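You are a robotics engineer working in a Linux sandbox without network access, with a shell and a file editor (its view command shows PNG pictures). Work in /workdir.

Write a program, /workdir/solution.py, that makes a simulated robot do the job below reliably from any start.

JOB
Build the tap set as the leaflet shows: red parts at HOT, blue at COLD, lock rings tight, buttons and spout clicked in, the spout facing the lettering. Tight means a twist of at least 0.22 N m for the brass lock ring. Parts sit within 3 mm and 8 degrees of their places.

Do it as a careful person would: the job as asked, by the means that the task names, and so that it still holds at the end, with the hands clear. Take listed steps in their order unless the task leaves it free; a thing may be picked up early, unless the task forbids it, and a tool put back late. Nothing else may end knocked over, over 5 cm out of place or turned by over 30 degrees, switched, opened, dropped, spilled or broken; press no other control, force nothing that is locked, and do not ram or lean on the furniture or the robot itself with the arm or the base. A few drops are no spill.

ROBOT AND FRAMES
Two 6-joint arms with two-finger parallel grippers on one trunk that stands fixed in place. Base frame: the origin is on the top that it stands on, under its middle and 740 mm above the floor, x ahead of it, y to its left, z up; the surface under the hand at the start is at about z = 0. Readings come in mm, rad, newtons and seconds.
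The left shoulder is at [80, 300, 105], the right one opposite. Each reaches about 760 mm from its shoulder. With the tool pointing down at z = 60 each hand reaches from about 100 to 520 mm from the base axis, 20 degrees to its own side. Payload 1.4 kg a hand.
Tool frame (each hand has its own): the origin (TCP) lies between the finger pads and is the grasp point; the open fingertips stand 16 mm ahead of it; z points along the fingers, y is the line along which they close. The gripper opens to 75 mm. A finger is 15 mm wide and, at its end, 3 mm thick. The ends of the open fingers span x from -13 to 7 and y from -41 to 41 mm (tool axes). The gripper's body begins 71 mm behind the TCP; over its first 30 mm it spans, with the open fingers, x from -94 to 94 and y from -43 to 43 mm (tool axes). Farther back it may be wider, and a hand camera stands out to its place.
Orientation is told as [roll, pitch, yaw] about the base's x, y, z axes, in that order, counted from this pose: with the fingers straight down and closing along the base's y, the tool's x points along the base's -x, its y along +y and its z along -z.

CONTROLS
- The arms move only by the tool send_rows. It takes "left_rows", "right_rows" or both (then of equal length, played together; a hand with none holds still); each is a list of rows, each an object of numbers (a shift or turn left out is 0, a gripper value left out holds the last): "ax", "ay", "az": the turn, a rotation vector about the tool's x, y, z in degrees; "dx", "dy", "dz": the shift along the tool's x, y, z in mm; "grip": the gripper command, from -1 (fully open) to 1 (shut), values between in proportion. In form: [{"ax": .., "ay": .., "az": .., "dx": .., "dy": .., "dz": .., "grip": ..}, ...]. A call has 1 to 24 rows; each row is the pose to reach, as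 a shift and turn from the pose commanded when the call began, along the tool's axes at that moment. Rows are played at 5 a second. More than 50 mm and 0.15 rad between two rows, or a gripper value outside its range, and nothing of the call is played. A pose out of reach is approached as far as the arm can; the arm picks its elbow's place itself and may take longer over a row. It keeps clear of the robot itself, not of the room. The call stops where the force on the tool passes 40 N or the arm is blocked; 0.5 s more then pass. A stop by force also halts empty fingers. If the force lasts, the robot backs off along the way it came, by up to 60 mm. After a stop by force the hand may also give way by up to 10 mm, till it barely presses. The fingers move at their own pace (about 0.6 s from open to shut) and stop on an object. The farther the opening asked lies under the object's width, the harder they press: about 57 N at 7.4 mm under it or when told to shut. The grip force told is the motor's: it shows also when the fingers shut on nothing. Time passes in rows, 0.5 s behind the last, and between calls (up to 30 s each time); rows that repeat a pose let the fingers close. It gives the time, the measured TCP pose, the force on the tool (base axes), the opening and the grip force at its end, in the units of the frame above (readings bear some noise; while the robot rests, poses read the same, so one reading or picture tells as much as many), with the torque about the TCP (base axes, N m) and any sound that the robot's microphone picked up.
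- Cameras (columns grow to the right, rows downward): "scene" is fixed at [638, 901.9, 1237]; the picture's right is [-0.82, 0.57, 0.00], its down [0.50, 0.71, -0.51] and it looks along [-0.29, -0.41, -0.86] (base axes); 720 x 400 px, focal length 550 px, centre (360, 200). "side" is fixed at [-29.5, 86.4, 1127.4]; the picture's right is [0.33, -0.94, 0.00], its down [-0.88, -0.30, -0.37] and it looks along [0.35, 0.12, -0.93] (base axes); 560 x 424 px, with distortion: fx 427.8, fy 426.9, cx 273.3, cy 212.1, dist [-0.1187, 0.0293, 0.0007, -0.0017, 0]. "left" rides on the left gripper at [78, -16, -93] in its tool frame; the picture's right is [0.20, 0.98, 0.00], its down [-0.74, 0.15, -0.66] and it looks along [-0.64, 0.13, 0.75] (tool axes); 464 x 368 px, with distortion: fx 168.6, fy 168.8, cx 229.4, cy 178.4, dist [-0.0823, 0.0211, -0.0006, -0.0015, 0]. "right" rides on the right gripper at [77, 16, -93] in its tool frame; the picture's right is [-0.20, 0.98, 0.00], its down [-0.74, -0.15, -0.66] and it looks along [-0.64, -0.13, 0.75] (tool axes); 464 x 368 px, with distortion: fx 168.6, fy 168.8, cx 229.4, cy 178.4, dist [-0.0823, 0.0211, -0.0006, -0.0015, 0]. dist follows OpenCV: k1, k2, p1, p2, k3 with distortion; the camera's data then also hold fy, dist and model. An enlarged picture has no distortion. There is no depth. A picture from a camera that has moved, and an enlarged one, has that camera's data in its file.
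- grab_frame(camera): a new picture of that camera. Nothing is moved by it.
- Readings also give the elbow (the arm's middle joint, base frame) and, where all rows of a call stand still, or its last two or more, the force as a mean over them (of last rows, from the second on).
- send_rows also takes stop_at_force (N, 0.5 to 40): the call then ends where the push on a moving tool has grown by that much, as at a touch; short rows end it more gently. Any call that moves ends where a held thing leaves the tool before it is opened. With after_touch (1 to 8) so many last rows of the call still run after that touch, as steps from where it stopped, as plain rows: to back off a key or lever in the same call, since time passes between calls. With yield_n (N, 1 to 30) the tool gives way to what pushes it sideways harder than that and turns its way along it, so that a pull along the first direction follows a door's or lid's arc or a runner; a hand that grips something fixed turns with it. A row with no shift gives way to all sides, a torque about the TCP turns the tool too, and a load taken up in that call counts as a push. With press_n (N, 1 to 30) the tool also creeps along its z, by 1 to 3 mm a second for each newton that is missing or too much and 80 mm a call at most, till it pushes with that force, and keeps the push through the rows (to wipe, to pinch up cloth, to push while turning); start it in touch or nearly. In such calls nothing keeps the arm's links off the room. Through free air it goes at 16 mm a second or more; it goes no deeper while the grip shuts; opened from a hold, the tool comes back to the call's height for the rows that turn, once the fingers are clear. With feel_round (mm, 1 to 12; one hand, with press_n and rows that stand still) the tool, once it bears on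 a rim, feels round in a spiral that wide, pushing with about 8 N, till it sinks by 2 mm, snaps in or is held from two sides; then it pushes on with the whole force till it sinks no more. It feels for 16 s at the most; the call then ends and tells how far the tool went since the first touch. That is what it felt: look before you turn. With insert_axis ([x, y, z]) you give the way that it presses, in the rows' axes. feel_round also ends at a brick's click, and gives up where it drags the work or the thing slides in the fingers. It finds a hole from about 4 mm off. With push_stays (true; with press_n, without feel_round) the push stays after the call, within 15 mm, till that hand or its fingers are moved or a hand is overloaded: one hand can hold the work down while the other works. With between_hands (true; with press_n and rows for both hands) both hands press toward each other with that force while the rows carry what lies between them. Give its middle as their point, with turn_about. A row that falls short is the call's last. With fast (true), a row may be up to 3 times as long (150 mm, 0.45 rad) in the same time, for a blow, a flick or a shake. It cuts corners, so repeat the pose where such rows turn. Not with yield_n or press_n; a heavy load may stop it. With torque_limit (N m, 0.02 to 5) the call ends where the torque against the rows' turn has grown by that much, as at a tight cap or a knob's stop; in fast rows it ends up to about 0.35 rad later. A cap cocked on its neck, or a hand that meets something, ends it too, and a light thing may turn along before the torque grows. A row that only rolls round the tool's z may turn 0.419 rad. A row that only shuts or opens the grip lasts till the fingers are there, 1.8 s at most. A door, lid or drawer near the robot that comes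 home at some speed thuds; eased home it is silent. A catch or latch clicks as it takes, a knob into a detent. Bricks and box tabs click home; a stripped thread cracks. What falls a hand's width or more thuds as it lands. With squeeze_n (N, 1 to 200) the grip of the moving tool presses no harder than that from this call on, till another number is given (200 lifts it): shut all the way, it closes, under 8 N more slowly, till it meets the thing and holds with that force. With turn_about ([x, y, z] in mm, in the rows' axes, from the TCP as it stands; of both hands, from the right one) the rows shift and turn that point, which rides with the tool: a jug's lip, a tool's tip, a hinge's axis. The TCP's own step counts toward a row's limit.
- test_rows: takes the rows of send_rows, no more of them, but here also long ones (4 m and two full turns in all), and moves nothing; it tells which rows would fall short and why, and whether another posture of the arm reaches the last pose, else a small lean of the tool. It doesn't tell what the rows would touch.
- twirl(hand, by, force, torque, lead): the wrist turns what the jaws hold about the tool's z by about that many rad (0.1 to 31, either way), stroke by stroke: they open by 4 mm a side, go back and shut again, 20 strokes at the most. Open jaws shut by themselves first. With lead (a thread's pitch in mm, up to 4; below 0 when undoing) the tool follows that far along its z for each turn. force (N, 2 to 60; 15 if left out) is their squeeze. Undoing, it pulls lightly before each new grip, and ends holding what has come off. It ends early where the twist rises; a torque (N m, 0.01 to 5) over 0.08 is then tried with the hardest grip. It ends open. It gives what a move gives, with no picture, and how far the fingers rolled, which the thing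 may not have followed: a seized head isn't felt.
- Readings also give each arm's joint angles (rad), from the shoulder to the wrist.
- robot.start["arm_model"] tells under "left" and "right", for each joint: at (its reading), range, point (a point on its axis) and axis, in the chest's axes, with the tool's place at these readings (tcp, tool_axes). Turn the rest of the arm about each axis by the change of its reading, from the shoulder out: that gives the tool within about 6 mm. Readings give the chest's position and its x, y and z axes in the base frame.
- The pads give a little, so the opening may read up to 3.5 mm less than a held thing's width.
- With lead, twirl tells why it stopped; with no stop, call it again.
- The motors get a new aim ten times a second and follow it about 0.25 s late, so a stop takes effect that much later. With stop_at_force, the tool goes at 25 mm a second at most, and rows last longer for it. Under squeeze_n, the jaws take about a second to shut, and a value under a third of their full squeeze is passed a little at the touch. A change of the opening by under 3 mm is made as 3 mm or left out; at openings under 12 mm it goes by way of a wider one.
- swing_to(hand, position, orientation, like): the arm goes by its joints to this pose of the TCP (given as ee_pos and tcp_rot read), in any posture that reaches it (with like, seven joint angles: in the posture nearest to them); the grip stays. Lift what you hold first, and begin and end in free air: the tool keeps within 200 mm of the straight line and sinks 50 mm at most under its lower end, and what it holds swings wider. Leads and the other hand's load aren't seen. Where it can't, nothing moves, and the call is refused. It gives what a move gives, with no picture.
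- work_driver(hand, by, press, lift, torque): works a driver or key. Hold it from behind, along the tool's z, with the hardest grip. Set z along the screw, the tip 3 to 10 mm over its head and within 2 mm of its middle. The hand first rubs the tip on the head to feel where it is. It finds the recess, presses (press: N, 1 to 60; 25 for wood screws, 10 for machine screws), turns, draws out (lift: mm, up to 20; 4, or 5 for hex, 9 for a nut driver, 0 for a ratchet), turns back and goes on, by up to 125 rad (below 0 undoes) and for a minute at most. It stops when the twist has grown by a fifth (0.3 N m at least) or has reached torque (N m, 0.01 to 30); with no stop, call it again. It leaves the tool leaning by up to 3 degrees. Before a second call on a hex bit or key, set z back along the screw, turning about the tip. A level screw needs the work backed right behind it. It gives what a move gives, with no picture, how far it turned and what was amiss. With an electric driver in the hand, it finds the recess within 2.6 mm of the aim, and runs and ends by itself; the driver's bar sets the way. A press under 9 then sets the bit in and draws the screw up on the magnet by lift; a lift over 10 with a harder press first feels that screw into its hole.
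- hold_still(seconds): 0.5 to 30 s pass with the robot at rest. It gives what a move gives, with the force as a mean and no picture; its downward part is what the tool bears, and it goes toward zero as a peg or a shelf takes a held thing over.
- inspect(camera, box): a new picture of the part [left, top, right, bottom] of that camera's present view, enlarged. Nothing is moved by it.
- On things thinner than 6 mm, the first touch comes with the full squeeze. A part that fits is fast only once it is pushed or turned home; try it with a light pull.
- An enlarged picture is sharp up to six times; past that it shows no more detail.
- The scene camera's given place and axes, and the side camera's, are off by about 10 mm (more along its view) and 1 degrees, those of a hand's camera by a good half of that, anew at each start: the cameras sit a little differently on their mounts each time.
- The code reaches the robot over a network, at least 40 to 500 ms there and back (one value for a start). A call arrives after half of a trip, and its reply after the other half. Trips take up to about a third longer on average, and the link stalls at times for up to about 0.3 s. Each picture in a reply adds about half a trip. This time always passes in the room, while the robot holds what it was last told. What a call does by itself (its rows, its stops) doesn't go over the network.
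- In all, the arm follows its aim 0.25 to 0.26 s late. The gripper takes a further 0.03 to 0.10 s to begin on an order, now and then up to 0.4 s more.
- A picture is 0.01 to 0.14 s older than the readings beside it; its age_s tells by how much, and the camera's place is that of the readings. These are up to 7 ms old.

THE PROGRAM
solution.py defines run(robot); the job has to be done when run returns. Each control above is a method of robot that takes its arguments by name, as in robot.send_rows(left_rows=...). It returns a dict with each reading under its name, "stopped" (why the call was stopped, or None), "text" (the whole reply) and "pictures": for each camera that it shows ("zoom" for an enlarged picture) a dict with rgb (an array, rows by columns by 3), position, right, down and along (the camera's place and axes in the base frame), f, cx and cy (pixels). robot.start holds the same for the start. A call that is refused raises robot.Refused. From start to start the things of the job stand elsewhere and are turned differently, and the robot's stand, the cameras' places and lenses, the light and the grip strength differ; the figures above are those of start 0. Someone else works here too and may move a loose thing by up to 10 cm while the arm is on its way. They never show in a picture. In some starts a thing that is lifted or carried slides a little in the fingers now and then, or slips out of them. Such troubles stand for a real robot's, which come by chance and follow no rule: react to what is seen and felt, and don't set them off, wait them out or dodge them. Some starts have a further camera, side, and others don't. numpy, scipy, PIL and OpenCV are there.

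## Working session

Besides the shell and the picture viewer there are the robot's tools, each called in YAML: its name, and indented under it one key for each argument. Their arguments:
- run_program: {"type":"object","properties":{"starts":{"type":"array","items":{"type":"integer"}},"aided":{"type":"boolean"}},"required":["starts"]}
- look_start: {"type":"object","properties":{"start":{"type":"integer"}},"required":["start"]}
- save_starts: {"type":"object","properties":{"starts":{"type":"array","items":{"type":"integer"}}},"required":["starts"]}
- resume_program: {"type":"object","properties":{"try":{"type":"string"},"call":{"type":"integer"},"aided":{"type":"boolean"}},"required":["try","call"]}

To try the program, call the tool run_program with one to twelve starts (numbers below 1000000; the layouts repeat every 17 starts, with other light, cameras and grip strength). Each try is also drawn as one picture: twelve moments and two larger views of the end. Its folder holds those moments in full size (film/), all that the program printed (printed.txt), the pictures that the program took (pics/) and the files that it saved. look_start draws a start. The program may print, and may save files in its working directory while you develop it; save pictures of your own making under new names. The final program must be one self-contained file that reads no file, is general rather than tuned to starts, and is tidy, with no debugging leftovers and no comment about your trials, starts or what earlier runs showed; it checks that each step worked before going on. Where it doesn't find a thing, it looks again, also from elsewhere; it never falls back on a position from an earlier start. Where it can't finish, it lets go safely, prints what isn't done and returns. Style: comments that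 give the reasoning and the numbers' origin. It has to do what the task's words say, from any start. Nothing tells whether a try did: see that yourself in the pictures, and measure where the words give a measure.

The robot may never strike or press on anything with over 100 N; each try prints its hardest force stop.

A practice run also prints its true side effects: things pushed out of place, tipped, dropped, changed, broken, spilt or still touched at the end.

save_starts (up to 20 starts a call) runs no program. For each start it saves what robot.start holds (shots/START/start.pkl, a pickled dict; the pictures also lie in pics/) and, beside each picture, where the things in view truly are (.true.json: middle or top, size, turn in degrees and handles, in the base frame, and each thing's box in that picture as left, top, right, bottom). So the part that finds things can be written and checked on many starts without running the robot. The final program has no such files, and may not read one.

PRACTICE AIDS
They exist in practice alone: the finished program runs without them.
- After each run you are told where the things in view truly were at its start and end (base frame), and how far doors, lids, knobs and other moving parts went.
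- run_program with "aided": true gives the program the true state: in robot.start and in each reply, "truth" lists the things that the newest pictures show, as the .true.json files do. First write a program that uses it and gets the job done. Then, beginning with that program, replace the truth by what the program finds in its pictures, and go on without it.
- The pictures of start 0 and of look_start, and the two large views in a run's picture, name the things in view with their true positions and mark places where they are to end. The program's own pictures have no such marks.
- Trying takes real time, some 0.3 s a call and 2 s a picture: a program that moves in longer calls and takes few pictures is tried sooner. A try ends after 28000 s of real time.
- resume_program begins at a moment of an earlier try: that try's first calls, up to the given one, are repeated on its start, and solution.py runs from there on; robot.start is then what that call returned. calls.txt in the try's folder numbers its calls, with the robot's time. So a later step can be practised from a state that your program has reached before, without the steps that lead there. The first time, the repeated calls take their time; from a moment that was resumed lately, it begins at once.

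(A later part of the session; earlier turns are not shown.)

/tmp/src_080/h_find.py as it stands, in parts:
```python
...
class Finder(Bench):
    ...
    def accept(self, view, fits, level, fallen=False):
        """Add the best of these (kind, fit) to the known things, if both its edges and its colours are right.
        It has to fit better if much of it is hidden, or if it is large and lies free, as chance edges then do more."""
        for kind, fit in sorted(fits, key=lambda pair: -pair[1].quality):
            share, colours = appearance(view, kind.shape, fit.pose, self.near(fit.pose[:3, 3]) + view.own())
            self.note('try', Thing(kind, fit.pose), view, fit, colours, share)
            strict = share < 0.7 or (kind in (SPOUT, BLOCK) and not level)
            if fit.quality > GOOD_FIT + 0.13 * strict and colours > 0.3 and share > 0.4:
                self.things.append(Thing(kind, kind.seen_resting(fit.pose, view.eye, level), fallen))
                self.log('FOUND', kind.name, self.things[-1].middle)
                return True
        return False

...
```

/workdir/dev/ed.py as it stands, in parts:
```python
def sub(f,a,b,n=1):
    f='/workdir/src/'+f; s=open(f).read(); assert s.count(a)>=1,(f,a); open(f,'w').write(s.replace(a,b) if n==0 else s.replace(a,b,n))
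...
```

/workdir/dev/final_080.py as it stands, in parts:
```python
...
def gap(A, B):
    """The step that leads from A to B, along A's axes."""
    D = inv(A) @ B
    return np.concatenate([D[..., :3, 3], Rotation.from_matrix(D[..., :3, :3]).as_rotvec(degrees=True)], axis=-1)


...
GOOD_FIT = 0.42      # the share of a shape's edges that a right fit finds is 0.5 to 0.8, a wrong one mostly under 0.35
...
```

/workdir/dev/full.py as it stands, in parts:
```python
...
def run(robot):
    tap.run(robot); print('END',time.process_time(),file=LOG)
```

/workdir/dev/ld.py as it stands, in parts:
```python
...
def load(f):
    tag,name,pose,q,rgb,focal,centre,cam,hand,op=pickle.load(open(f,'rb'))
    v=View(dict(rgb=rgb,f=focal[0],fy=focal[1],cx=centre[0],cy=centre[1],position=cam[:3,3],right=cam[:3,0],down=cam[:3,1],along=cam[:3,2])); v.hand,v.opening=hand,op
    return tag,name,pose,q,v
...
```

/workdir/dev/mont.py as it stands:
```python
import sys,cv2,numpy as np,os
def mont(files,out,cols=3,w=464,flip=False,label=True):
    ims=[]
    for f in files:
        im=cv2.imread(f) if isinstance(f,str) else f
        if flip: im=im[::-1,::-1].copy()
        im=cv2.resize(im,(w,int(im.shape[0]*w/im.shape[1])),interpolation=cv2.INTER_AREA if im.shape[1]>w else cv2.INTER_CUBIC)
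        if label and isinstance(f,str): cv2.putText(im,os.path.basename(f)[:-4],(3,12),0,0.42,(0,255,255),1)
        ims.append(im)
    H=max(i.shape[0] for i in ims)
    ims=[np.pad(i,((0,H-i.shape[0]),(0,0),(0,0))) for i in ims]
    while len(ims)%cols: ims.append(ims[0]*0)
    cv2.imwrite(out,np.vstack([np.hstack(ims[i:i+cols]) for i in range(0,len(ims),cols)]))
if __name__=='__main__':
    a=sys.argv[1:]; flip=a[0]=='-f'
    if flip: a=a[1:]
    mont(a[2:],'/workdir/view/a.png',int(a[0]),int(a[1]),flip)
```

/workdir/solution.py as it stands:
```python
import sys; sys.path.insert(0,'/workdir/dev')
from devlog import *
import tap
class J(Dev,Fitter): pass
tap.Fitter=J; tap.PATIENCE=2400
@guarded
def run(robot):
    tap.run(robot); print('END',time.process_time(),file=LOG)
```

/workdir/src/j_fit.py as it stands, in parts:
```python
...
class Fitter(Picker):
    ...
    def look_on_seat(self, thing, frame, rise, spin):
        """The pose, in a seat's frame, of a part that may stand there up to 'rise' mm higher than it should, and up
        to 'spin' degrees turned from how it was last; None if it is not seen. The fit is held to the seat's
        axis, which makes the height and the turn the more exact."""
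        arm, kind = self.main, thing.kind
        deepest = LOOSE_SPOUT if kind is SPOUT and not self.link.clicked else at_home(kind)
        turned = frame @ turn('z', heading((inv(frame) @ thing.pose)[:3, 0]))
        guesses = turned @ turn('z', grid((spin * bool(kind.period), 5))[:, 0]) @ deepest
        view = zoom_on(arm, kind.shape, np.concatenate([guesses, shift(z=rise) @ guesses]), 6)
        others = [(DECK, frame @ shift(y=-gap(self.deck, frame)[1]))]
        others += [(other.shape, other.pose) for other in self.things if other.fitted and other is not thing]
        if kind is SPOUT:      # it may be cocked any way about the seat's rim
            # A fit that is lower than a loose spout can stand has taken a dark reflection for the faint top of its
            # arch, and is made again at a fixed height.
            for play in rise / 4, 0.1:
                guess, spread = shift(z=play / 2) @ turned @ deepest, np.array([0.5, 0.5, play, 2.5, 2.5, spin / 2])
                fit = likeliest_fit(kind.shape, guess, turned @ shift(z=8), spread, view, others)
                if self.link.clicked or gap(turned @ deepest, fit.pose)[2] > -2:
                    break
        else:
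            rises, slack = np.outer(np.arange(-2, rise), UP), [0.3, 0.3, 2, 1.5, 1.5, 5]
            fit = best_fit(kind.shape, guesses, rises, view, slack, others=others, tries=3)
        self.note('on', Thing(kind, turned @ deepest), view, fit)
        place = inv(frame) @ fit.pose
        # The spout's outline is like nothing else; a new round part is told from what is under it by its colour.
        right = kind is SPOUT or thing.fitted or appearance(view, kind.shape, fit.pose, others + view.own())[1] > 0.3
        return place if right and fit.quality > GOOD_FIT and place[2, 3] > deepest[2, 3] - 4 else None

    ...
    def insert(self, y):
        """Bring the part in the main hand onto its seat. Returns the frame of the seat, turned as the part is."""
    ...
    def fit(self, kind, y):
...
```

```bash
cd /workdir && python3 - <<'EOF'
import sys; sys.path.insert(0,'dev')
from ed import *
sub('h_find.py','''        It has to fit better if much of it is hidden, or if it is large and lies free, as chance edges then do more."""
''','''        It has to fit a little better than a thing that is known to be there, and much better if much of it is hidden
        or if it is large and lies free, as chance edges then do more."""
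''')
sub('h_find.py','if fit.quality > GOOD_FIT + 0.13 * strict and colours','if fit.quality > GOOD_FIT + (0.13 if strict else 0.03) and colours')
sub('j_fit.py','''            # A fit that is lower than a loose spout can stand has taken a dark reflection for the faint top of its
            # arch, and is made again at a fixed height.
''','''            # A fit that is lower than the spout can stand has taken a reflection for the faint top of its arch,
            # and is made again at a fixed height.
''')
sub('j_fit.py','if self.link.clicked or gap(turned @ deepest, fit.pose)[2] > -2:','if gap(turned @ deepest, fit.pose)[2] > -2:')
EOF
python3 dev/build.py && python3 dev/final.py && python3 /tmp/chk.py | grep -v "shadows [az] "; cp solution.py dev/final_082.py; diff dev/final_080.py dev/final_082.py; python3 -m py_compile solution.py; grep -n "self.log\|self.note\|truth" solution.py; awk 'length>120' solution.py | wc -l
```

```text
2681 lines; longest 120
unused def run
unused global run
[]
1578c1578,1579
<         home afterwards, which costs the more the farther it has to go."""
---
>         home afterwards, which costs the more the farther it has to go. It is also aimed less well where the camera
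>         is within 22 degrees of its axis: the flange and the fingers then hide the spigot."""
1584c1585,1589
<         return costs.reshape(len(grips), -1) + (kind is SPOUT) * 0.1 * np.abs(heading(kind.turns[:, :, 0]))
---
>         costs = costs.reshape(len(grips), -1)
>         if kind is SPOUT:
>             slants = angle((grips @ self.main.mount)[:, :3, 3], UP)
>             costs += 0.1 * np.abs(heading(kind.turns[:, :, 0])) + 6 * np.maximum(22 - slants, 0)[:, None]
>         return costs
2002c2007,2008
<         It has to fit better if much of it is hidden, or if it is large and lies free, as chance edges then do more."""
---
>         It has to fit a little better than a thing that is known to be there, and much better if much of it is hidden
>         or if it is large and lies free, as chance edges then do more."""
2006c2012
<             if fit.quality > GOOD_FIT + 0.13 * strict and colours > 0.3 and share > 0.4:
---
>             if fit.quality > GOOD_FIT + (0.13 if strict else 0.03) and colours > 0.3 and share > 0.4:
2335,2336c2341,2342
<             # A fit that is lower than a loose spout can stand has taken a dark reflection for the faint top of its
<             # arch, and is made again at a fixed height.
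---
>             # A fit that is lower than the spout can stand has taken a reflection for the faint top of its arch,
>             # and is made again at a fixed height.
2340c2346
<                 if self.link.clicked or gap(turned @ deepest, fit.pose)[2] > -2:
---
>                 if gap(turned @ deepest, fit.pose)[2] > -2:
2630c2636
<         for again in range(8):
---
>         for again in range(12):
0
```

run_program:
  starts: [7010,7011,7012,7013,7014,7015,7016,7017,7018,7019]

```text
start 7010: the program ran to its end; ended at 1237 s after 821 calls; force stops 0; side effects: none; picture: runs/082_start7010/film.png
truly, at the start (base frame, mm): red valve middle [109.0, -68.0, 38.0], turned -40.0 degrees; silver bell cover middle [412.0, -630.0, 19.0], turned 42.0 degrees; gold cross handle middle [342.0, -512.0, 11.0], turned -37.0 degrees; blue valve middle [178.0, -29.0, 38.0], turned 107.0 degrees; silver bell cover middle [490.0, -541.0, 19.0], turned 80.0 degrees; gold cross handle middle [128.0, -589.0, 11.0], turned -85.0 degrees; gold spout collar middle [507.0, 77.0, 7.0], turned -29.0 degrees; brass lock ring middle [157.0, 136.0, 8.0], turned -8.0 degrees; red button middle [206.0, -140.0, 6.0], turned 107.0 degrees; brass lock ring middle [263.0, 219.0, 8.0], turned -64.0 degrees; blue button middle [214.0, -263.0, 6.0], turned -107.0 degrees; silver spout middle [422.0, 5.0, 14.0], turned -15.0 degrees; tap set leaflet middle [637.0, -239.0, 133.0], turned -100.0 degrees; valve block middle [344.0, 55.0, 13.0], turned -90.0 degrees
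truly, at the end (base frame, mm): red valve middle [339.0, -100.0, 86.0], turned -91.0 degrees; silver bell cover middle [338.0, -300.0, 75.0], turned 84.0 degrees; gold cross handle middle [339.0, -100.0, 105.0], turned 0.0 degrees; blue valve middle [339.0, -300.0, 86.0], turned 0.0 degrees; silver bell cover middle [339.0, -100.0, 75.0], turned 150.0 degrees; gold cross handle middle [339.0, -300.0, 105.0], turned 0.0 degrees; gold spout collar middle [339.0, -200.0, 63.0], turned -167.0 degrees; brass lock ring middle [339.0, -100.0, 69.0], turned -26.0 degrees; red button middle [339.0, -100.0, 122.0], turned 92.0 degrees; brass lock ring middle [339.0, -300.0, 69.0], turned -169.0 degrees; blue button middle [339.0, -300.0, 122.0], turned -173.0 degrees; silver spout middle [302.0, -200.0, 116.0], turned -90.0 degrees; valve block middle [344.0, 55.0, 13.0], turned -90.0 degrees
The tap set is built.

start 7011: the program ran to its end; ended at 1578 s after 924 calls; force stops 0; side effects: none; picture: runs/082_start7011/film.png
truly, at the start (base frame, mm): red valve middle [66.0, 52.0, 38.0], turned -21.0 degrees; gold cross handle middle [334.0, -548.0, 11.0], turned 21.0 degrees; blue valve middle [406.0, -97.0, 38.0], turned -8.0 degrees; silver bell cover middle [307.0, -425.0, 19.0], turned 89.0 degrees; gold cross handle middle [173.0, -558.0, 11.0], turned -122.0 degrees; gold spout collar middle [458.0, 190.0, 7.0], turned -56.0 degrees; brass lock ring middle [136.0, 197.0, 8.0], turned 158.0 degrees; red button middle [234.0, -130.0, 6.0], turned 33.0 degrees; brass lock ring middle [264.0, 146.0, 8.0], turned 131.0 degrees; blue button middle [172.0, -178.0, 6.0], turned 95.0 degrees; silver spout middle [435.0, 53.0, 31.0], turned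 35.0 degrees; tap set leaflet middle [578.0, -172.0, 133.0], turned -88.0 degrees; valve block middle [344.0, 55.0, 13.0], turned -91.0 degrees
truly, at the end (base frame, mm): red valve middle [339.0, -100.0, 86.0], turned 1.0 degrees; silver bell cover middle [338.0, -301.0, 75.0], turned 33.0 degrees; gold cross handle middle [339.0, -100.0, 105.0], turned 90.0 degrees; silver bell cover middle [338.0, -100.0, 75.0], turned 151.0 degrees; gold cross handle middle [339.0, -300.0, 105.0], turned -90.0 degrees; gold spout collar middle [340.0, -200.0, 63.0], turned -155.0 degrees; brass lock ring middle [339.0, -300.0, 69.0], turned 5.0 degrees; red button middle [339.0, -100.0, 122.0], turned -176.0 degrees; brass lock ring middle [339.0, -100.0, 69.0], turned 73.0 degrees; blue button middle [339.0, -300.0, 122.0], turned 83.0 degrees; silver spout middle [302.0, -200.0, 116.0], turned -90.0 degrees; valve block middle [344.0, 54.0, 13.0], turned -91.0 degrees
The tap set is built.

start 7012: the program ran to its end; ended at 1317 s after 843 calls; force stops 0; side effects: none; picture: runs/082_start7012/film.png
truly, at the start (base frame, mm): red valve middle [480.0, 92.0, 38.0], turned 8.0 degrees; silver bell cover middle [220.0, -351.0, 19.0], turned 75.0 degrees; gold cross handle middle [225.0, -554.0, 11.0], turned 165.0 degrees; blue valve middle [425.0, -91.0, 38.0], turned 101.0 degrees; silver bell cover middle [440.0, -278.0, 19.0], turned -43.0 degrees; gold cross handle middle [405.0, -434.0, 11.0], turned -162.0 degrees; gold spout collar middle [225.0, 198.0, 7.0], turned 60.0 degrees; brass lock ring middle [380.0, 267.0, 8.0], turned -126.0 degrees; red button middle [145.0, -141.0, 6.0], turned 15.0 degrees; brass lock ring middle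 [477.0, 243.0, 8.0], turned -65.0 degrees; blue button middle [220.0, -126.0, 6.0], turned -65.0 degrees; silver spout middle [602.0, 89.0, 14.0], turned -125.0 degrees; tap set leaflet middle [630.0, -243.0, 133.0], turned -101.0 degrees; valve block middle [344.0, 55.0, 13.0], turned -90.0 degrees
truly, at the end (base frame, mm): red valve middle [339.0, -100.0, 86.0], turned 0.0 degrees; silver bell cover middle [339.0, -300.0, 75.0], turned 150.0 degrees; gold cross handle middle [339.0, -300.0, 105.0], turned 180.0 degrees; blue valve middle [339.0, -300.0, 86.0], turned 90.0 degrees; silver bell cover middle [339.0, -100.0, 75.0], turned -53.0 degrees; gold cross handle middle [339.0, -99.0, 105.0], turned 0.0 degrees; gold spout collar middle [340.0, -200.0, 63.0], turned -26.0 degrees; brass lock ring middle [339.0, -100.0, 69.0], turned 106.0 degrees; red button middle [339.0, -100.0, 122.0], turned -99.0 degrees; brass lock ring middle [339.0, -300.0, 69.0], turned 171.0 degrees; blue button middle [339.0, -300.0, 122.0], turned -149.0 degrees; silver spout middle [302.0, -200.0, 116.0], turned -90.0 degrees; valve block middle [344.0, 55.0, 13.0], turned -90.0 degrees
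cross handle: the cross handle is not where it was
The tap set is built.

start 7013: the program ran to its end; ended at 1261 s after 863 calls; force stops 0; side effects: none; picture: runs/082_start7013/film.png
truly, at the start (base frame, mm): red valve middle [261.0, -187.0, 38.0], turned 1.0 degrees; silver bell cover middle [449.0, -361.0, 19.0], turned -124.0 degrees; blue valve middle [102.0, -189.0, 38.0], turned 64.0 degrees; silver bell cover middle [257.0, -371.0, 19.0], turned 154.0 degrees; gold cross handle middle [315.0, -525.0, 11.0], turned -31.0 degrees; gold spout collar middle [155.0, 18.0, 7.0], turned 132.0 degrees; brass lock ring middle [168.0, 145.0, 8.0], turned 111.0 degrees; red button middle [174.0, -146.0, 6.0], turned -51.0 degrees; brass lock ring middle [356.0, 196.0, 8.0], turned 148.0 degrees; blue button middle [176.0, -287.0, 6.0], turned 173.0 degrees; silver spout middle [403.0, -6.0, 72.0], turned 2.0 degrees; tap set leaflet middle [639.0, -134.0, 133.0], turned -101.0 degrees; valve block middle [337.0, 31.0, 13.0], turned -88.0 degrees
truly, at the end (base frame, mm): red valve middle [338.0, -100.0, 86.0], turned 0.0 degrees; silver bell cover middle [338.0, -100.0, 75.0], turned -87.0 degrees; gold cross handle middle [339.0, -100.0, 105.0], turned 180.0 degrees; blue valve middle [339.0, -300.0, 86.0], turned 90.0 degrees; silver bell cover middle [339.0, -301.0, 75.0], turned 115.0 degrees; gold cross handle middle [339.0, -300.0, 105.0], turned -90.0 degrees; gold spout collar middle [339.0, -200.0, 63.0], turned 75.0 degrees; red button middle [338.0, -100.0, 122.0], turned -72.0 degrees; brass lock ring middle [339.0, -100.0, 69.0], turned 83.0 degrees; blue button middle [339.0, -300.0, 122.0], turned -40.0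 degrees; silver spout middle [302.0, -200.0, 116.0], turned -90.0 degrees; valve block middle [336.0, 31.0, 13.0], turned -89.0 degrees
The tap set is built.

start 7014: the program ran to its end; ended at 1385 s after 845 calls; force stops 0; side effects: none; picture: runs/082_start7014/film.png
truly, at the start (base frame, mm): red valve middle [317.0, 261.0, 38.0], turned 4.0 degrees; silver bell cover middle [178.0, -365.0, 19.0], turned 45.0 degrees; gold cross handle middle [402.0, -511.0, 11.0], turned -131.0 degrees; blue valve middle [402.0, -146.0, 38.0], turned 103.0 degrees; silver bell cover middle [165.0, -270.0, 19.0], turned 19.0 degrees; gold cross handle middle [349.0, -640.0, 11.0], turned 152.0 degrees; gold spout collar middle [156.0, 111.0, 7.0], turned -90.0 degrees; brass lock ring middle [443.0, 171.0, 8.0], turned -127.0 degrees; red button middle [243.0, -139.0, 6.0], turned -135.0 degrees; brass lock ring middle [420.0, 251.0, 8.0], turned 79.0 degrees; blue button middle [183.0, -190.0, 6.0], turned 73.0 degrees; silver spout middle [390.0, 81.0, 28.0], turned -127.0 degrees; tap set leaflet middle [585.0, -215.0, 133.0], turned -95.0 degrees; valve block middle [345.0, 50.0, 13.0], turned -90.0 degrees
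truly, at the end (base frame, mm): red valve middle [339.0, -99.0, 86.0], turned 90.0 degrees; silver bell cover middle [340.0, -300.0, 75.0], turned 26.0 degrees; gold cross handle middle [339.0, -99.0, 105.0], turned 0.0 degrees; blue valve middle [339.0, -300.0, 86.0], turned 89.0 degrees; silver bell cover middle [339.0, -99.0, 75.0], turned 178.0 degrees; gold cross handle middle [339.0, -300.0, 105.0], turned -90.0 degrees; gold spout collar middle [340.0, -199.0, 63.0], turned -90.0 degrees; brass lock ring middle [339.0, -100.0, 69.0], turned 97.0 degrees; red button middle [339.0, -99.0, 122.0], turned -144.0 degrees; brass lock ring middle [339.0, -300.0, 69.0], turned -114.0 degrees; blue button middle [339.0, -300.0, 122.0], turned 73.0 degrees; silver spout middle [302.0, -200.0, 116.0], turned -89.0 degrees; valve block middle [345.0, 49.0, 13.0], turned -90.0 degrees
lock ring: the lock ring is not where it was
The tap set is built.

start 7015: the program ran to its end; ended at 1427 s after 784 calls; force stops 0; side effects: none; picture: runs/082_start7015/film.png
truly, at the start (base frame, mm): red valve middle [133.0, -234.0, 38.0], turned -38.0 degrees; silver bell cover middle [183.0, -586.0, 19.0], turned -167.0 degrees; gold cross handle middle [502.0, -705.0, 11.0], turned 87.0 degrees; blue valve middle [191.0, -16.0, 38.0], turned -179.0 degrees; silver bell cover middle [522.0, -559.0, 19.0], turned 139.0 degrees; gold cross handle middle [135.0, -414.0, 11.0], turned 25.0 degrees; gold spout collar middle [205.0, 70.0, 7.0], turned -13.0 degrees; brass lock ring middle [111.0, 47.0, 8.0], turned 85.0 degrees; red button middle [175.0, -174.0, 6.0], turned 10.0 degrees; brass lock ring middle [356.0, 40.0, 8.0], turned 118.0 degrees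; blue button middle [268.0, -322.0, 6.0], turned -102.0 degrees; silver spout middle [441.0, -70.0, 27.0], turned 10.0 degrees; tap set leaflet middle [623.0, -239.0, 133.0], turned -90.0 degrees; valve block middle [356.0, -66.0, 13.0], turned -95.0 degrees
truly, at the end (base frame, mm): red valve middle [339.0, -200.0, 86.0], turned 180.0 degrees; silver bell cover middle [339.0, -400.0, 75.0], turned -161.0 degrees; gold cross handle middle [340.0, -400.0, 105.0], turned 90.0 degrees; blue valve middle [339.0, -400.0, 86.0], turned 90.0 degrees; silver bell cover middle [339.0, -200.0, 75.0], turned -176.0 degrees; gold cross handle middle [339.0, -200.0, 105.0], turned 0.0 degrees; gold spout collar middle [339.0, -300.0, 63.0], turned -88.0 degrees; brass lock ring middle [339.0, -400.0, 69.0], turned -27.0 degrees; red button middle [339.0, -200.0, 122.0], turned 15.0 degrees; brass lock ring middle [339.0, -200.0, 69.0], turned 0.0 degrees; blue button middle [339.0, -400.0, 122.0], turned 152.0 degrees; silver spout middle [302.0, -300.0, 116.0], turned -90.0 degrees
cross handle: the cross handle is not where it was
The tap set is built.

start 7016: the program ran to its end; ended at 1245 s after 821 calls; force stops 0; side effects: none; picture: runs/082_start7016/film.png
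truly, at the start (base frame, mm): red valve middle [312.0, 143.0, 38.0], turned -12.0 degrees; silver bell cover middle [295.0, -435.0, 19.0], turned -76.0 degrees; gold cross handle middle [411.0, -645.0, 11.0], turned 105.0 degrees; blue valve middle [184.0, -67.0, 38.0], turned 91.0 degrees; silver bell cover middle [450.0, -219.0, 19.0], turned -100.0 degrees; gold cross handle middle [315.0, -560.0, 11.0], turned 59.0 degrees; gold spout collar middle [163.0, 66.0, 7.0], turned -89.0 degrees; brass lock ring middle [180.0, 238.0, 8.0], turned 177.0 degrees; red button middle [185.0, -18.0, 6.0], turned 175.0 degrees; brass lock ring middle [413.0, 236.0, 8.0], turned -59.0 degrees; blue button middle [235.0, -171.0, 6.0], turned -6.0 degrees; silver spout middle [454.0, 78.0, 14.0], turned 164.0 degrees; tap set leaflet middle [631.0, -249.0, 133.0], turned -81.0 degrees; valve block middle [342.0, 69.0, 13.0], turned -92.0 degrees
truly, at the end (base frame, mm): red valve middle [339.0, -100.0, 86.0], turned -90.0 degrees; silver bell cover middle [338.0, -300.0, 75.0], turned -92.0 degrees; gold cross handle middle [339.0, -300.0, 105.0], turned 180.0 degrees; blue valve middle [339.0, -300.0, 86.0], turned 0.0 degrees; silver bell cover middle [339.0, -100.0, 75.0], turned -72.0 degrees; gold cross handle middle [339.0, -100.0, 105.0], turned 90.0 degrees; gold spout collar middle [340.0, -199.0, 63.0], turned -149.0 degrees; brass lock ring middle [339.0, -300.0, 69.0], turned -45.0 degrees; red button middle [339.0, -100.0, 122.0], turned 137.0 degrees; brass lock ring middle [339.0, -100.0, 69.0], turned -141.0 degrees; blue button middle [339.0, -300.0, 122.0], turned -29.0 degrees; silver spout middle [302.0, -199.0, 116.0], turned -91.0 degrees; valve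 block middle [342.0, 69.0, 13.0], turned -92.0 degrees
bell cover: the bell cover is not in the fingers
The tap set is built.

start 7017: the program ran to its end; ended at 1584 s after 916 calls; force stops 0; side effects: none; picture: runs/082_start7017/film.png
truly, at the start (base frame, mm): red valve middle [252.0, -196.0, 38.0], turned -142.0 degrees; silver bell cover middle [429.0, -255.0, 19.0], turned -170.0 degrees; gold cross handle middle [243.0, -426.0, 11.0], turned -42.0 degrees; blue valve middle [378.0, 250.0, 38.0], turned -126.0 degrees; silver bell cover middle [421.0, -375.0, 19.0], turned 64.0 degrees; gold cross handle middle [349.0, -466.0, 11.0], turned 0.0 degrees; gold spout collar middle [495.0, 198.0, 7.0], turned -22.0 degrees; brass lock ring middle [128.0, 216.0, 8.0], turned 3.0 degrees; red button middle [245.0, -71.0, 6.0], turned -99.0 degrees; brass lock ring middle [316.0, 182.0, 8.0], turned 125.0 degrees; blue button middle [175.0, -232.0, 6.0], turned 136.0 degrees; silver spout middle [473.0, 93.0, 14.0], turned 95.0 degrees; tap set leaflet middle [624.0, -237.0, 133.0], turned -83.0 degrees; valve block middle [343.0, 61.0, 13.0], turned -89.0 degrees
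truly, at the end (base frame, mm): red valve middle [339.0, -100.0, 86.0], turned -179.0 degrees; silver bell cover middle [339.0, -99.0, 75.0], turned 138.0 degrees; gold cross handle middle [339.0, -100.0, 105.0], turned 0.0 degrees; blue valve middle [338.0, -300.0, 86.0], turned 0.0 degrees; silver bell cover middle [339.0, -300.0, 75.0], turned 42.0 degrees; gold cross handle middle [338.0, -300.0, 105.0], turned 0.0 degrees; gold spout collar middle [339.0, -200.0, 63.0], turned 132.0 degrees; brass lock ring middle [339.0, -300.0, 69.0], turned -87.0 degrees; red button middle [339.0, -100.0, 122.0], turned -79.0 degrees; brass lock ring middle [339.0, -100.0, 69.0], turned 80.0 degrees; blue button middle [338.0, -300.0, 122.0], turned 175.0 degrees; silver spout middle [302.0, -200.0, 116.0], turned -90.0 degrees; valve block middle [343.0, 61.0, 13.0], turned -89.0 degrees
The tap set is built.

start 7018: the program ran to its end; ended at 1460 s after 859 calls; force stops 0; side effects: none; picture: runs/082_start7018/film.png
truly, at the start (base frame, mm): red valve middle [395.0, 135.0, 38.0], turned 14.0 degrees; silver bell cover middle [147.0, -241.0, 19.0], turned -5.0 degrees; gold cross handle middle [372.0, -517.0, 11.0], turned -38.0 degrees; blue valve middle [227.0, 195.0, 38.0], turned 139.0 degrees; silver bell cover middle [476.0, -424.0, 19.0], turned 40.0 degrees; gold cross handle middle [176.0, -457.0, 11.0], turned 90.0 degrees; gold spout collar middle [464.0, 167.0, 7.0], turned -94.0 degrees; brass lock ring middle [208.0, 269.0, 8.0], turned -139.0 degrees; red button middle [153.0, -20.0, 6.0], turned -17.0 degrees; brass lock ring middle [371.0, 217.0, 8.0], turned 81.0 degrees; blue button middle [223.0, -181.0, 6.0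], turned -76.0 degrees; silver spout middle [425.0, 47.0, 18.0], turned -49.0 degrees; valve block middle [313.0, 75.0, 13.0], turned -83.0 degrees; tap set leaflet middle [594.0, -107.0, 133.0], turned -95.0 degrees
truly, at the end (base frame, mm): red valve middle [339.0, -100.0, 86.0], turned 0.0 degrees; silver bell cover middle [338.0, -100.0, 75.0], turned 161.0 degrees; gold cross handle middle [339.0, -300.0, 105.0], turned 0.0 degrees; blue valve middle [339.0, -300.0, 86.0], turned 0.0 degrees; silver bell cover middle [339.0, -300.0, 75.0], turned 49.0 degrees; gold cross handle middle [339.0, -100.0, 105.0], turned 180.0 degrees; gold spout collar middle [340.0, -200.0, 63.0], turned 150.0 degrees; brass lock ring middle [339.0, -300.0, 69.0], turned -41.0 degrees; red button middle [339.0, -100.0, 122.0], turned -59.0 degrees; brass lock ring middle [339.0, -100.0, 69.0], turned -35.0 degrees; blue button middle [339.0, -300.0, 122.0], turned -163.0 degrees; silver spout middle [302.0, -200.0, 116.0], turned -90.0 degrees; valve block middle [313.0, 75.0, 13.0], turned -83.0 degrees
lock ring: the left arm stopped: stopped in row 10 (left hand): the held thing left the tool; the commanded pose is now the measured one
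The tap set is built.

start 7019: the program ran to its end; ended at 1943 s after 1443 calls; force stops 0; side effects: none; picture: runs/082_start7019/film.png
truly, at the start (base frame, mm): red valve middle [218.0, 205.0, 38.0], turned 20.0 degrees; silver bell cover middle [217.0, -433.0, 19.0], turned 169.0 degrees; gold cross handle middle [87.0, -626.0, 11.0], turned -61.0 degrees; blue valve middle [9.0, -122.0, 38.0], turned 21.0 degrees; silver bell cover middle [244.0, -559.0, 19.0], turned 166.0 degrees; gold cross handle middle [322.0, -260.0, 11.0], turned -133.0 degrees; gold spout collar middle [378.0, 91.0, 7.0], turned 115.0 degrees; brass lock ring middle [-19.0, 207.0, 8.0], turned 46.0 degrees; red button middle [122.0, -127.0, 6.0], turned 16.0 degrees; brass lock ring middle [162.0, 180.0, 8.0], turned 62.0 degrees; blue button middle [159.0, -238.0, 6.0], turned 140.0 degrees; silver spout middle [262.0, -9.0, 72.0], turned -2.0 degrees; tap set leaflet middle [517.0, -198.0, 133.0], turned -95.0 degrees; valve block middle [199.0, 33.0, 13.0], turned -92.0 degrees
truly, at the end (base frame, mm): red valve middle [238.0, -100.0, 86.0], turned -180.0 degrees; silver bell cover middle [238.0, -100.0, 75.0], turned -98.0 degrees; gold cross handle middle [239.0, -300.0, 105.0], turned 0.0 degrees; blue valve middle [238.0, -300.0, 86.0], turned 0.0 degrees; silver bell cover middle [238.0, -300.0, 75.0], turned -138.0 degrees; gold cross handle middle [238.0, -100.0, 105.0], turned -90.0 degrees; gold spout collar middle [238.0, -200.0, 63.0], turned -23.0 degrees; brass lock ring middle [239.0, -300.0, 69.0], turned -164.0 degrees; red button middle [238.0, -100.0, 122.0], turned -13.0 degrees; brass lock ring middle [239.0, -100.0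, 69.0], turned 3.0 degrees; blue button middle [238.0, -300.0, 122.0], turned 139.0 degrees; silver spout middle [202.0, -200.0, 116.0], turned -90.0 degrees; valve block middle [198.0, 33.0, 13.0], turned -92.0 degrees
lock ring: the left arm stopped: stopped in row 4 (left hand): the held thing left the tool; the commanded pose is now the measured one
lock ring: the fingers shut to 0 mm on the lock ring
lock ring: the lock ring is not where it was
lock ring: the lock ring is not where it was
lock ring: the lock ring is not where it was
lock ring: the lock ring is not where it was
lock ring: the lock ring is not where it was
lock ring: the lock ring is not where it was
lock ring: the lock ring is not where it was
lock ring: the lock ring is not where it was
The tap set is built.
```

```bash
cd /workdir && cmp solution.py dev/final_082.py && echo same; ls runs/082_start7019/pics | wc -l; ls runs/082_start7019/pics | sed -n '1,6p'; ls runs/082_start7019/film; grep -n -v "send_rows$\|test_rows$" runs/082_start7019/calls.txt | sed -n '1,5p'
```

```text
same
1138
000_left.json
000_left.png
000_right.json
000_right.png
000_scene.json
000_scene.png
00_0s.png
01_57s.png
02_116s.png
03_185s.png
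04_292s.png
05_448s.png
06_682s.png
07_840s.png
08_1039s.png
09_1287s.png
10_1588s.png
11_1943s.png
3:3 3.1 s inspect
6:6 6.9 s inspect
8:8 8.9 s grab_frame
11:11 11.6 s grab_frame
14:14 14.8 s grab_frame
```

View /workdir/runs/082_start7019/film.png

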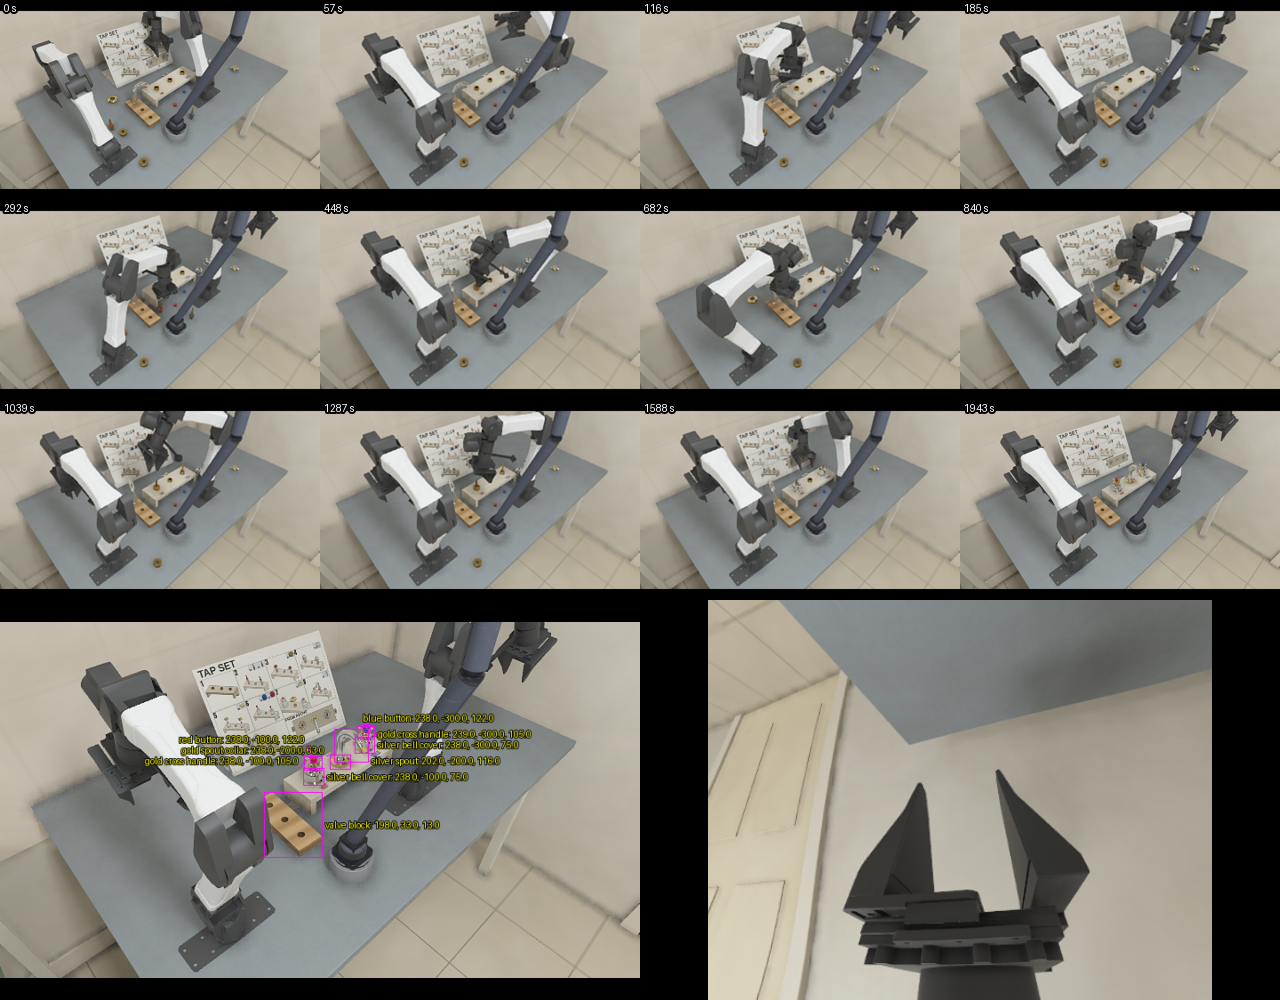

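```bash
cd /workdir && ls runs/082_start7019/pics/*.png | sed 's/.*\///' | tr '\n' ' ' | cut -c1-900; echo; cat runs/082_start7019/pics/$(ls runs/082_start7019/pics | grep json | sed -n 150p); echo; awk '$2>660 && $2<1250 && ($4=="inspect"||$4=="grab_frame") {printf "%s:%s:%s ", $1,int($2),substr($4,1,1)}' runs/082_start7019/calls.txt
```

```text
000_left.png 000_right.png 000_scene.png 000_side.png 003_zoom.png 007_zoom.png 009_left.png 012_right.png 016_left.png 020_right.png 025_zoom.png 026_zoom.png 029_zoom.png 030_zoom.png 034_zoom.png 035_zoom.png 038_zoom.png 039_zoom.png 043_zoom.png 044_zoom.png 047_zoom.png 048_zoom.png 051_right.png 053_right.png 058_zoom.png 059_zoom.png 064_zoom.png 065_zoom.png 069_zoom.png 070_zoom.png 074_zoom.png 075_zoom.png 080_zoom.png 081_zoom.png 089_zoom.png 090_zoom.png 095_zoom.png 096_zoom.png 1006_right.png 1007_zoom.png 1008_zoom.png 1009_zoom.png 1010_zoom.png 1011_zoom.png 1012_zoom.png 1014_zoom.png 1015_zoom.png 1016_zoom.png 1017_zoom.png 1018_zoom.png 1019_zoom.png 101_zoom.png 1020_zoom.png 1021_zoom.png 1022_zoom.png 1023_zoom.png 1026_right.png 1027_zoom.png 1028_zoom.png 1029_zoom.png 102_zoom.png 1030_zoom.png 1031_zoom.png 1032_zoom.png 1033_zoom.png 1037_right.png 1038_zo

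{"position": [418.9, 60.4, 160.5], "right": [-0.537, -0.8386, -0.0907], "down": [-0.7193, 0.3991, 0.5687], "along": [-0.4407, 0.3707, -0.8176], "f": 679.2, "cx": 218.5, "cy": 250.4, "age_s": 0.03}
427:660:i 438:674:g 439:674:i 440:675:i 441:675:i 442:676:i 443:677:i 444:678:i 445:679:i 446:679:i 447:680:i 448:681:i 449:682:i 450:683:i 457:699:g 458:700:i 459:700:i 460:700:i 461:701:i 462:702:i 463:703:i 464:704:i 465:704:i 466:705:i 467:705:i 468:706:i 469:707:i 470:708:i 473:713:g 474:713:i 475:713:i 476:713:i 477:714:i 478:715:i 479:716:i 480:716:i 481:716:i 482:717:i 483:717:i 484:718:i 485:719:i 486:720:i 487:721:i 488:722:i 489:723:i 490:723:i 493:727:g 494:727:i 495:728:i 496:729:i 501:739:i 516:761:g 517:762:i 518:762:i 519:762:i 520:762:i 521:762:i 522:762:i 523:763:i 524:763:i 525:764:i 526:764:i 527:765:i 528:765:i 529:766:i 530:766:i 531:767:i 532:768:i 535:772:g 536:773:i 537:773:i 538:773:i 539:774:i 540:774:i 541:775:i 542:776:i 543:776:i 546:782:g 547:783:i 548:783:i 549:783:i 550:783:i 551:783:i 552:784:i 553:785:i 554:786:i 555:787:i 558:792:g 559:793:i 560:793:i 561:794:i 562:795:i 563:796:i 566:801:g 567:801:i 568:801:i 569:802:i 570:802:i 571:803:i 572:804:i 573:805:i 574:806:i 575:807:i 580:818:i 588:829:g 589:829:i 590:830:i 591:830:i 592:830:i 593:830:i 594:831:i 595:832:i 596:833:i 597:833:i 600:839:g 601:840:i 602:841:i 603:842:i 604:842:i 605:842:i 606:843:i 607:843:i 608:843:i 609:844:i 610:845:i 611:845:i 612:846:i 615:853:g 616:853:i 617:854:i 618:855:i 624:869:i 632:880:g 633:880:i 634:881:i 635:881:i 636:881:i 637:881:i 638:882:i 639:882:i 642:887:g 643:887:i 644:887:i 645:888:i 646:888:i 647:889:i 648:890:i 649:891:i 650:892:i 651:892:i 652:893:i 653:894:i 656:900:g 657:901:i 658:901:i 659:902:i 660:902:i 661:902:i 662:903:i 663:903:i 664:904:i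 665:905:i 666:906:i 671:918:i 679:929:g 680:929:i 681:930:i 682:930:i 683:930:i 684:930:i 685:931:i 686:931:i 687:931:i 688:932:i 689:933:i 690:934:i 693:940:g 694:940:i 695:940:i 696:941:i 697:941:i 698:942:i 699:943:i 700:944:i 701:945:i 702:946:i 703:946:i 706:952:g 707:952:i 708:953:i 709:954:i 714:964:i 722:974:g 723:975:i 724:975:i 725:975:i 726:975:i 727:975:i 728:975:i 729:976:i 730:977:i 731:978:i 732:979:i 735:982:g 736:982:i 737:982:i 738:983:i 739:983:i 740:984:i 741:984:i 742:985:i 743:986:i 744:987:i 745:987:i 746:988:i 747:989:i 748:990:i 749:991:i 750:992:i 751:993:i 754:996:g 755:996:i 756:997:i 757:997:i 758:997:i 759:997:i 760:997:i 761:998:i 762:998:i 763:999:i 764:1000:i 765:1001:i 766:1001:i 767:1002:i 768:1002:i 771:1008:g 772:1008:i 773:1008:i 774:1009:i 775:1009:i 776:1010:i 777:1010:i 778:1011:i 779:1011:i 780:1011:i 781:1012:i 782:1013:i 783:1014:i 784:1015:i 787:1019:g 788:1019:i 789:1020:i 790:1020:i 791:1020:i 792:1021:i 793:1021:i 794:1021:i 795:1022:i 796:1023:i 797:1024:i 798:1025:i 799:1026:i 802:1030:g 803:1031:i 804:1032:i 805:1033:i 810:1043:i 815:1054:i 820:1065:i 828:1077:g 829:1077:i 830:1077:i 831:1077:i 832:1078:i 833:1078:i 834:1079:i 835:1080:i 836:1081:i 837:1082:i 838:1082:i 841:1088:g 842:1088:i 843:1089:i 844:1089:i 845:1089:i 846:1090:i 847:1090:i 848:1091:i 849:1092:i 850:1093:i 851:1094:i 852:1095:i 853:1096:i 856:1101:g 857:1101:i 858:1102:i 859:1103:i 860:1104:i 861:1104:i 862:1105:i 863:1106:i 864:1107:i 867:1112:g 868:1112:i 869:1112:i 870:1113:i 871:1114:i 879:1132:i 890:1153:g 891:1153:i 892:1154:i 893:1154:i 894:1155:i 895:1155:i 896:1156:i 897:1157:i 898:1157:i 899:1158:i 900:1159:i 904:1168:g 905:1168:i 906:1169:i 907:1170:i 908:1170:i 909:1171:i 910:1172:i 911:1173:i 912:1173:i 915:1178:g 916:1179:i 917:1179:i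 918:1179:i 919:1179:i 920:1180:i 921:1180:i 922:1182:i 923:1182:i 926:1186:g 927:1187:i 928:1187:i 929:1187:i 930:1187:i 931:1187:i 932:1188:i 933:1189:i 934:1190:i 935:1191:i 940:1201:i 948:1213:g 949:1213:i 950:1213:i 951:1213:i 952:1213:i 953:1214:i 954:1214:i 955:1214:i 956:1215:i 957:1216:i 958:1217:i 959:1217:i 960:1218:i 961:1219:i 962:1219:i 963:1219:i 964:1220:i 967:1225:g 968:1226:i 969:1226:i 970:1226:i 971:1226:i 972:1227:i 973:1228:i 974:1229:i 978:1238:g 979:1239:i 980:1239:i 981:1240:i 982:1241:i 
```

```bash
cd /workdir && python3 - <<'EOF'
import glob,os,re,subprocess,json
d='runs/082_start7019'
calls=[l.split() for l in open(d+'/calls.txt') if l.split()[-1] in('inspect','grab_frame')]
pics=sorted([p for p in glob.glob(d+'/pics/*.png') if not os.path.basename(p).startswith('000_')],key=lambda p:int(os.path.basename(p).split('_')[0]))
print(len(calls),len(pics))
M={int(c[0]):(float(c[1]),p) for c,p in zip(calls,pics)}
nums=sorted(M)
solo=[n for n in nums if 600<M[n][0]<1400 and n-1 not in M and n+1 not in M]
for n in solo: print(n,M[n][0],os.path.basename(M[n][1]),json.load(open(M[n][1][:-3]+'json'))['position'])
subprocess.run(['python3','dev/mont.py','5','310']+[M[n][1] for n in solo[:20]])
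EOF
```

```text
565 565
420 650.5 467_zoom.png [44.9, 174.6, 156.5]
427 660.9 474_zoom.png [42.0, 167.4, 146.1]
501 739.2 550_zoom.png [81.2, 57.2, 209.5]
580 818.2 631_zoom.png [21.4, 60.8, 190.1]
624 869.4 676_zoom.png [226.7, 29.6, 147.2]
671 918.2 724_zoom.png [209.8, -13.8, 148.3]
714 964.0 768_zoom.png [27.5, 37.6, 203.2]
810 1043.4 866_zoom.png [80.0, -130.1, 114.2]
815 1054.6 871_zoom.png [56.2, -25.1, 206.3]
820 1065.1 876_zoom.png [91.3, -68.8, 196.7]
879 1132.0 936_zoom.png [90.6, 47.8, 213.9]
940 1201.9 998_zoom.png [100.0, -117.1, 84.4]
987 1251.9 1046_zoom.png [24.3, -62.6, 176.1]
1013 1291.8 1073_zoom.png [45.9, 88.8, 91.3]
1022 1304.4 1082_zoom.png [15.8, 95.2, 84.7]
1050 1343.0 1110_zoom.png [159.0, -284.4, 218.9]
```

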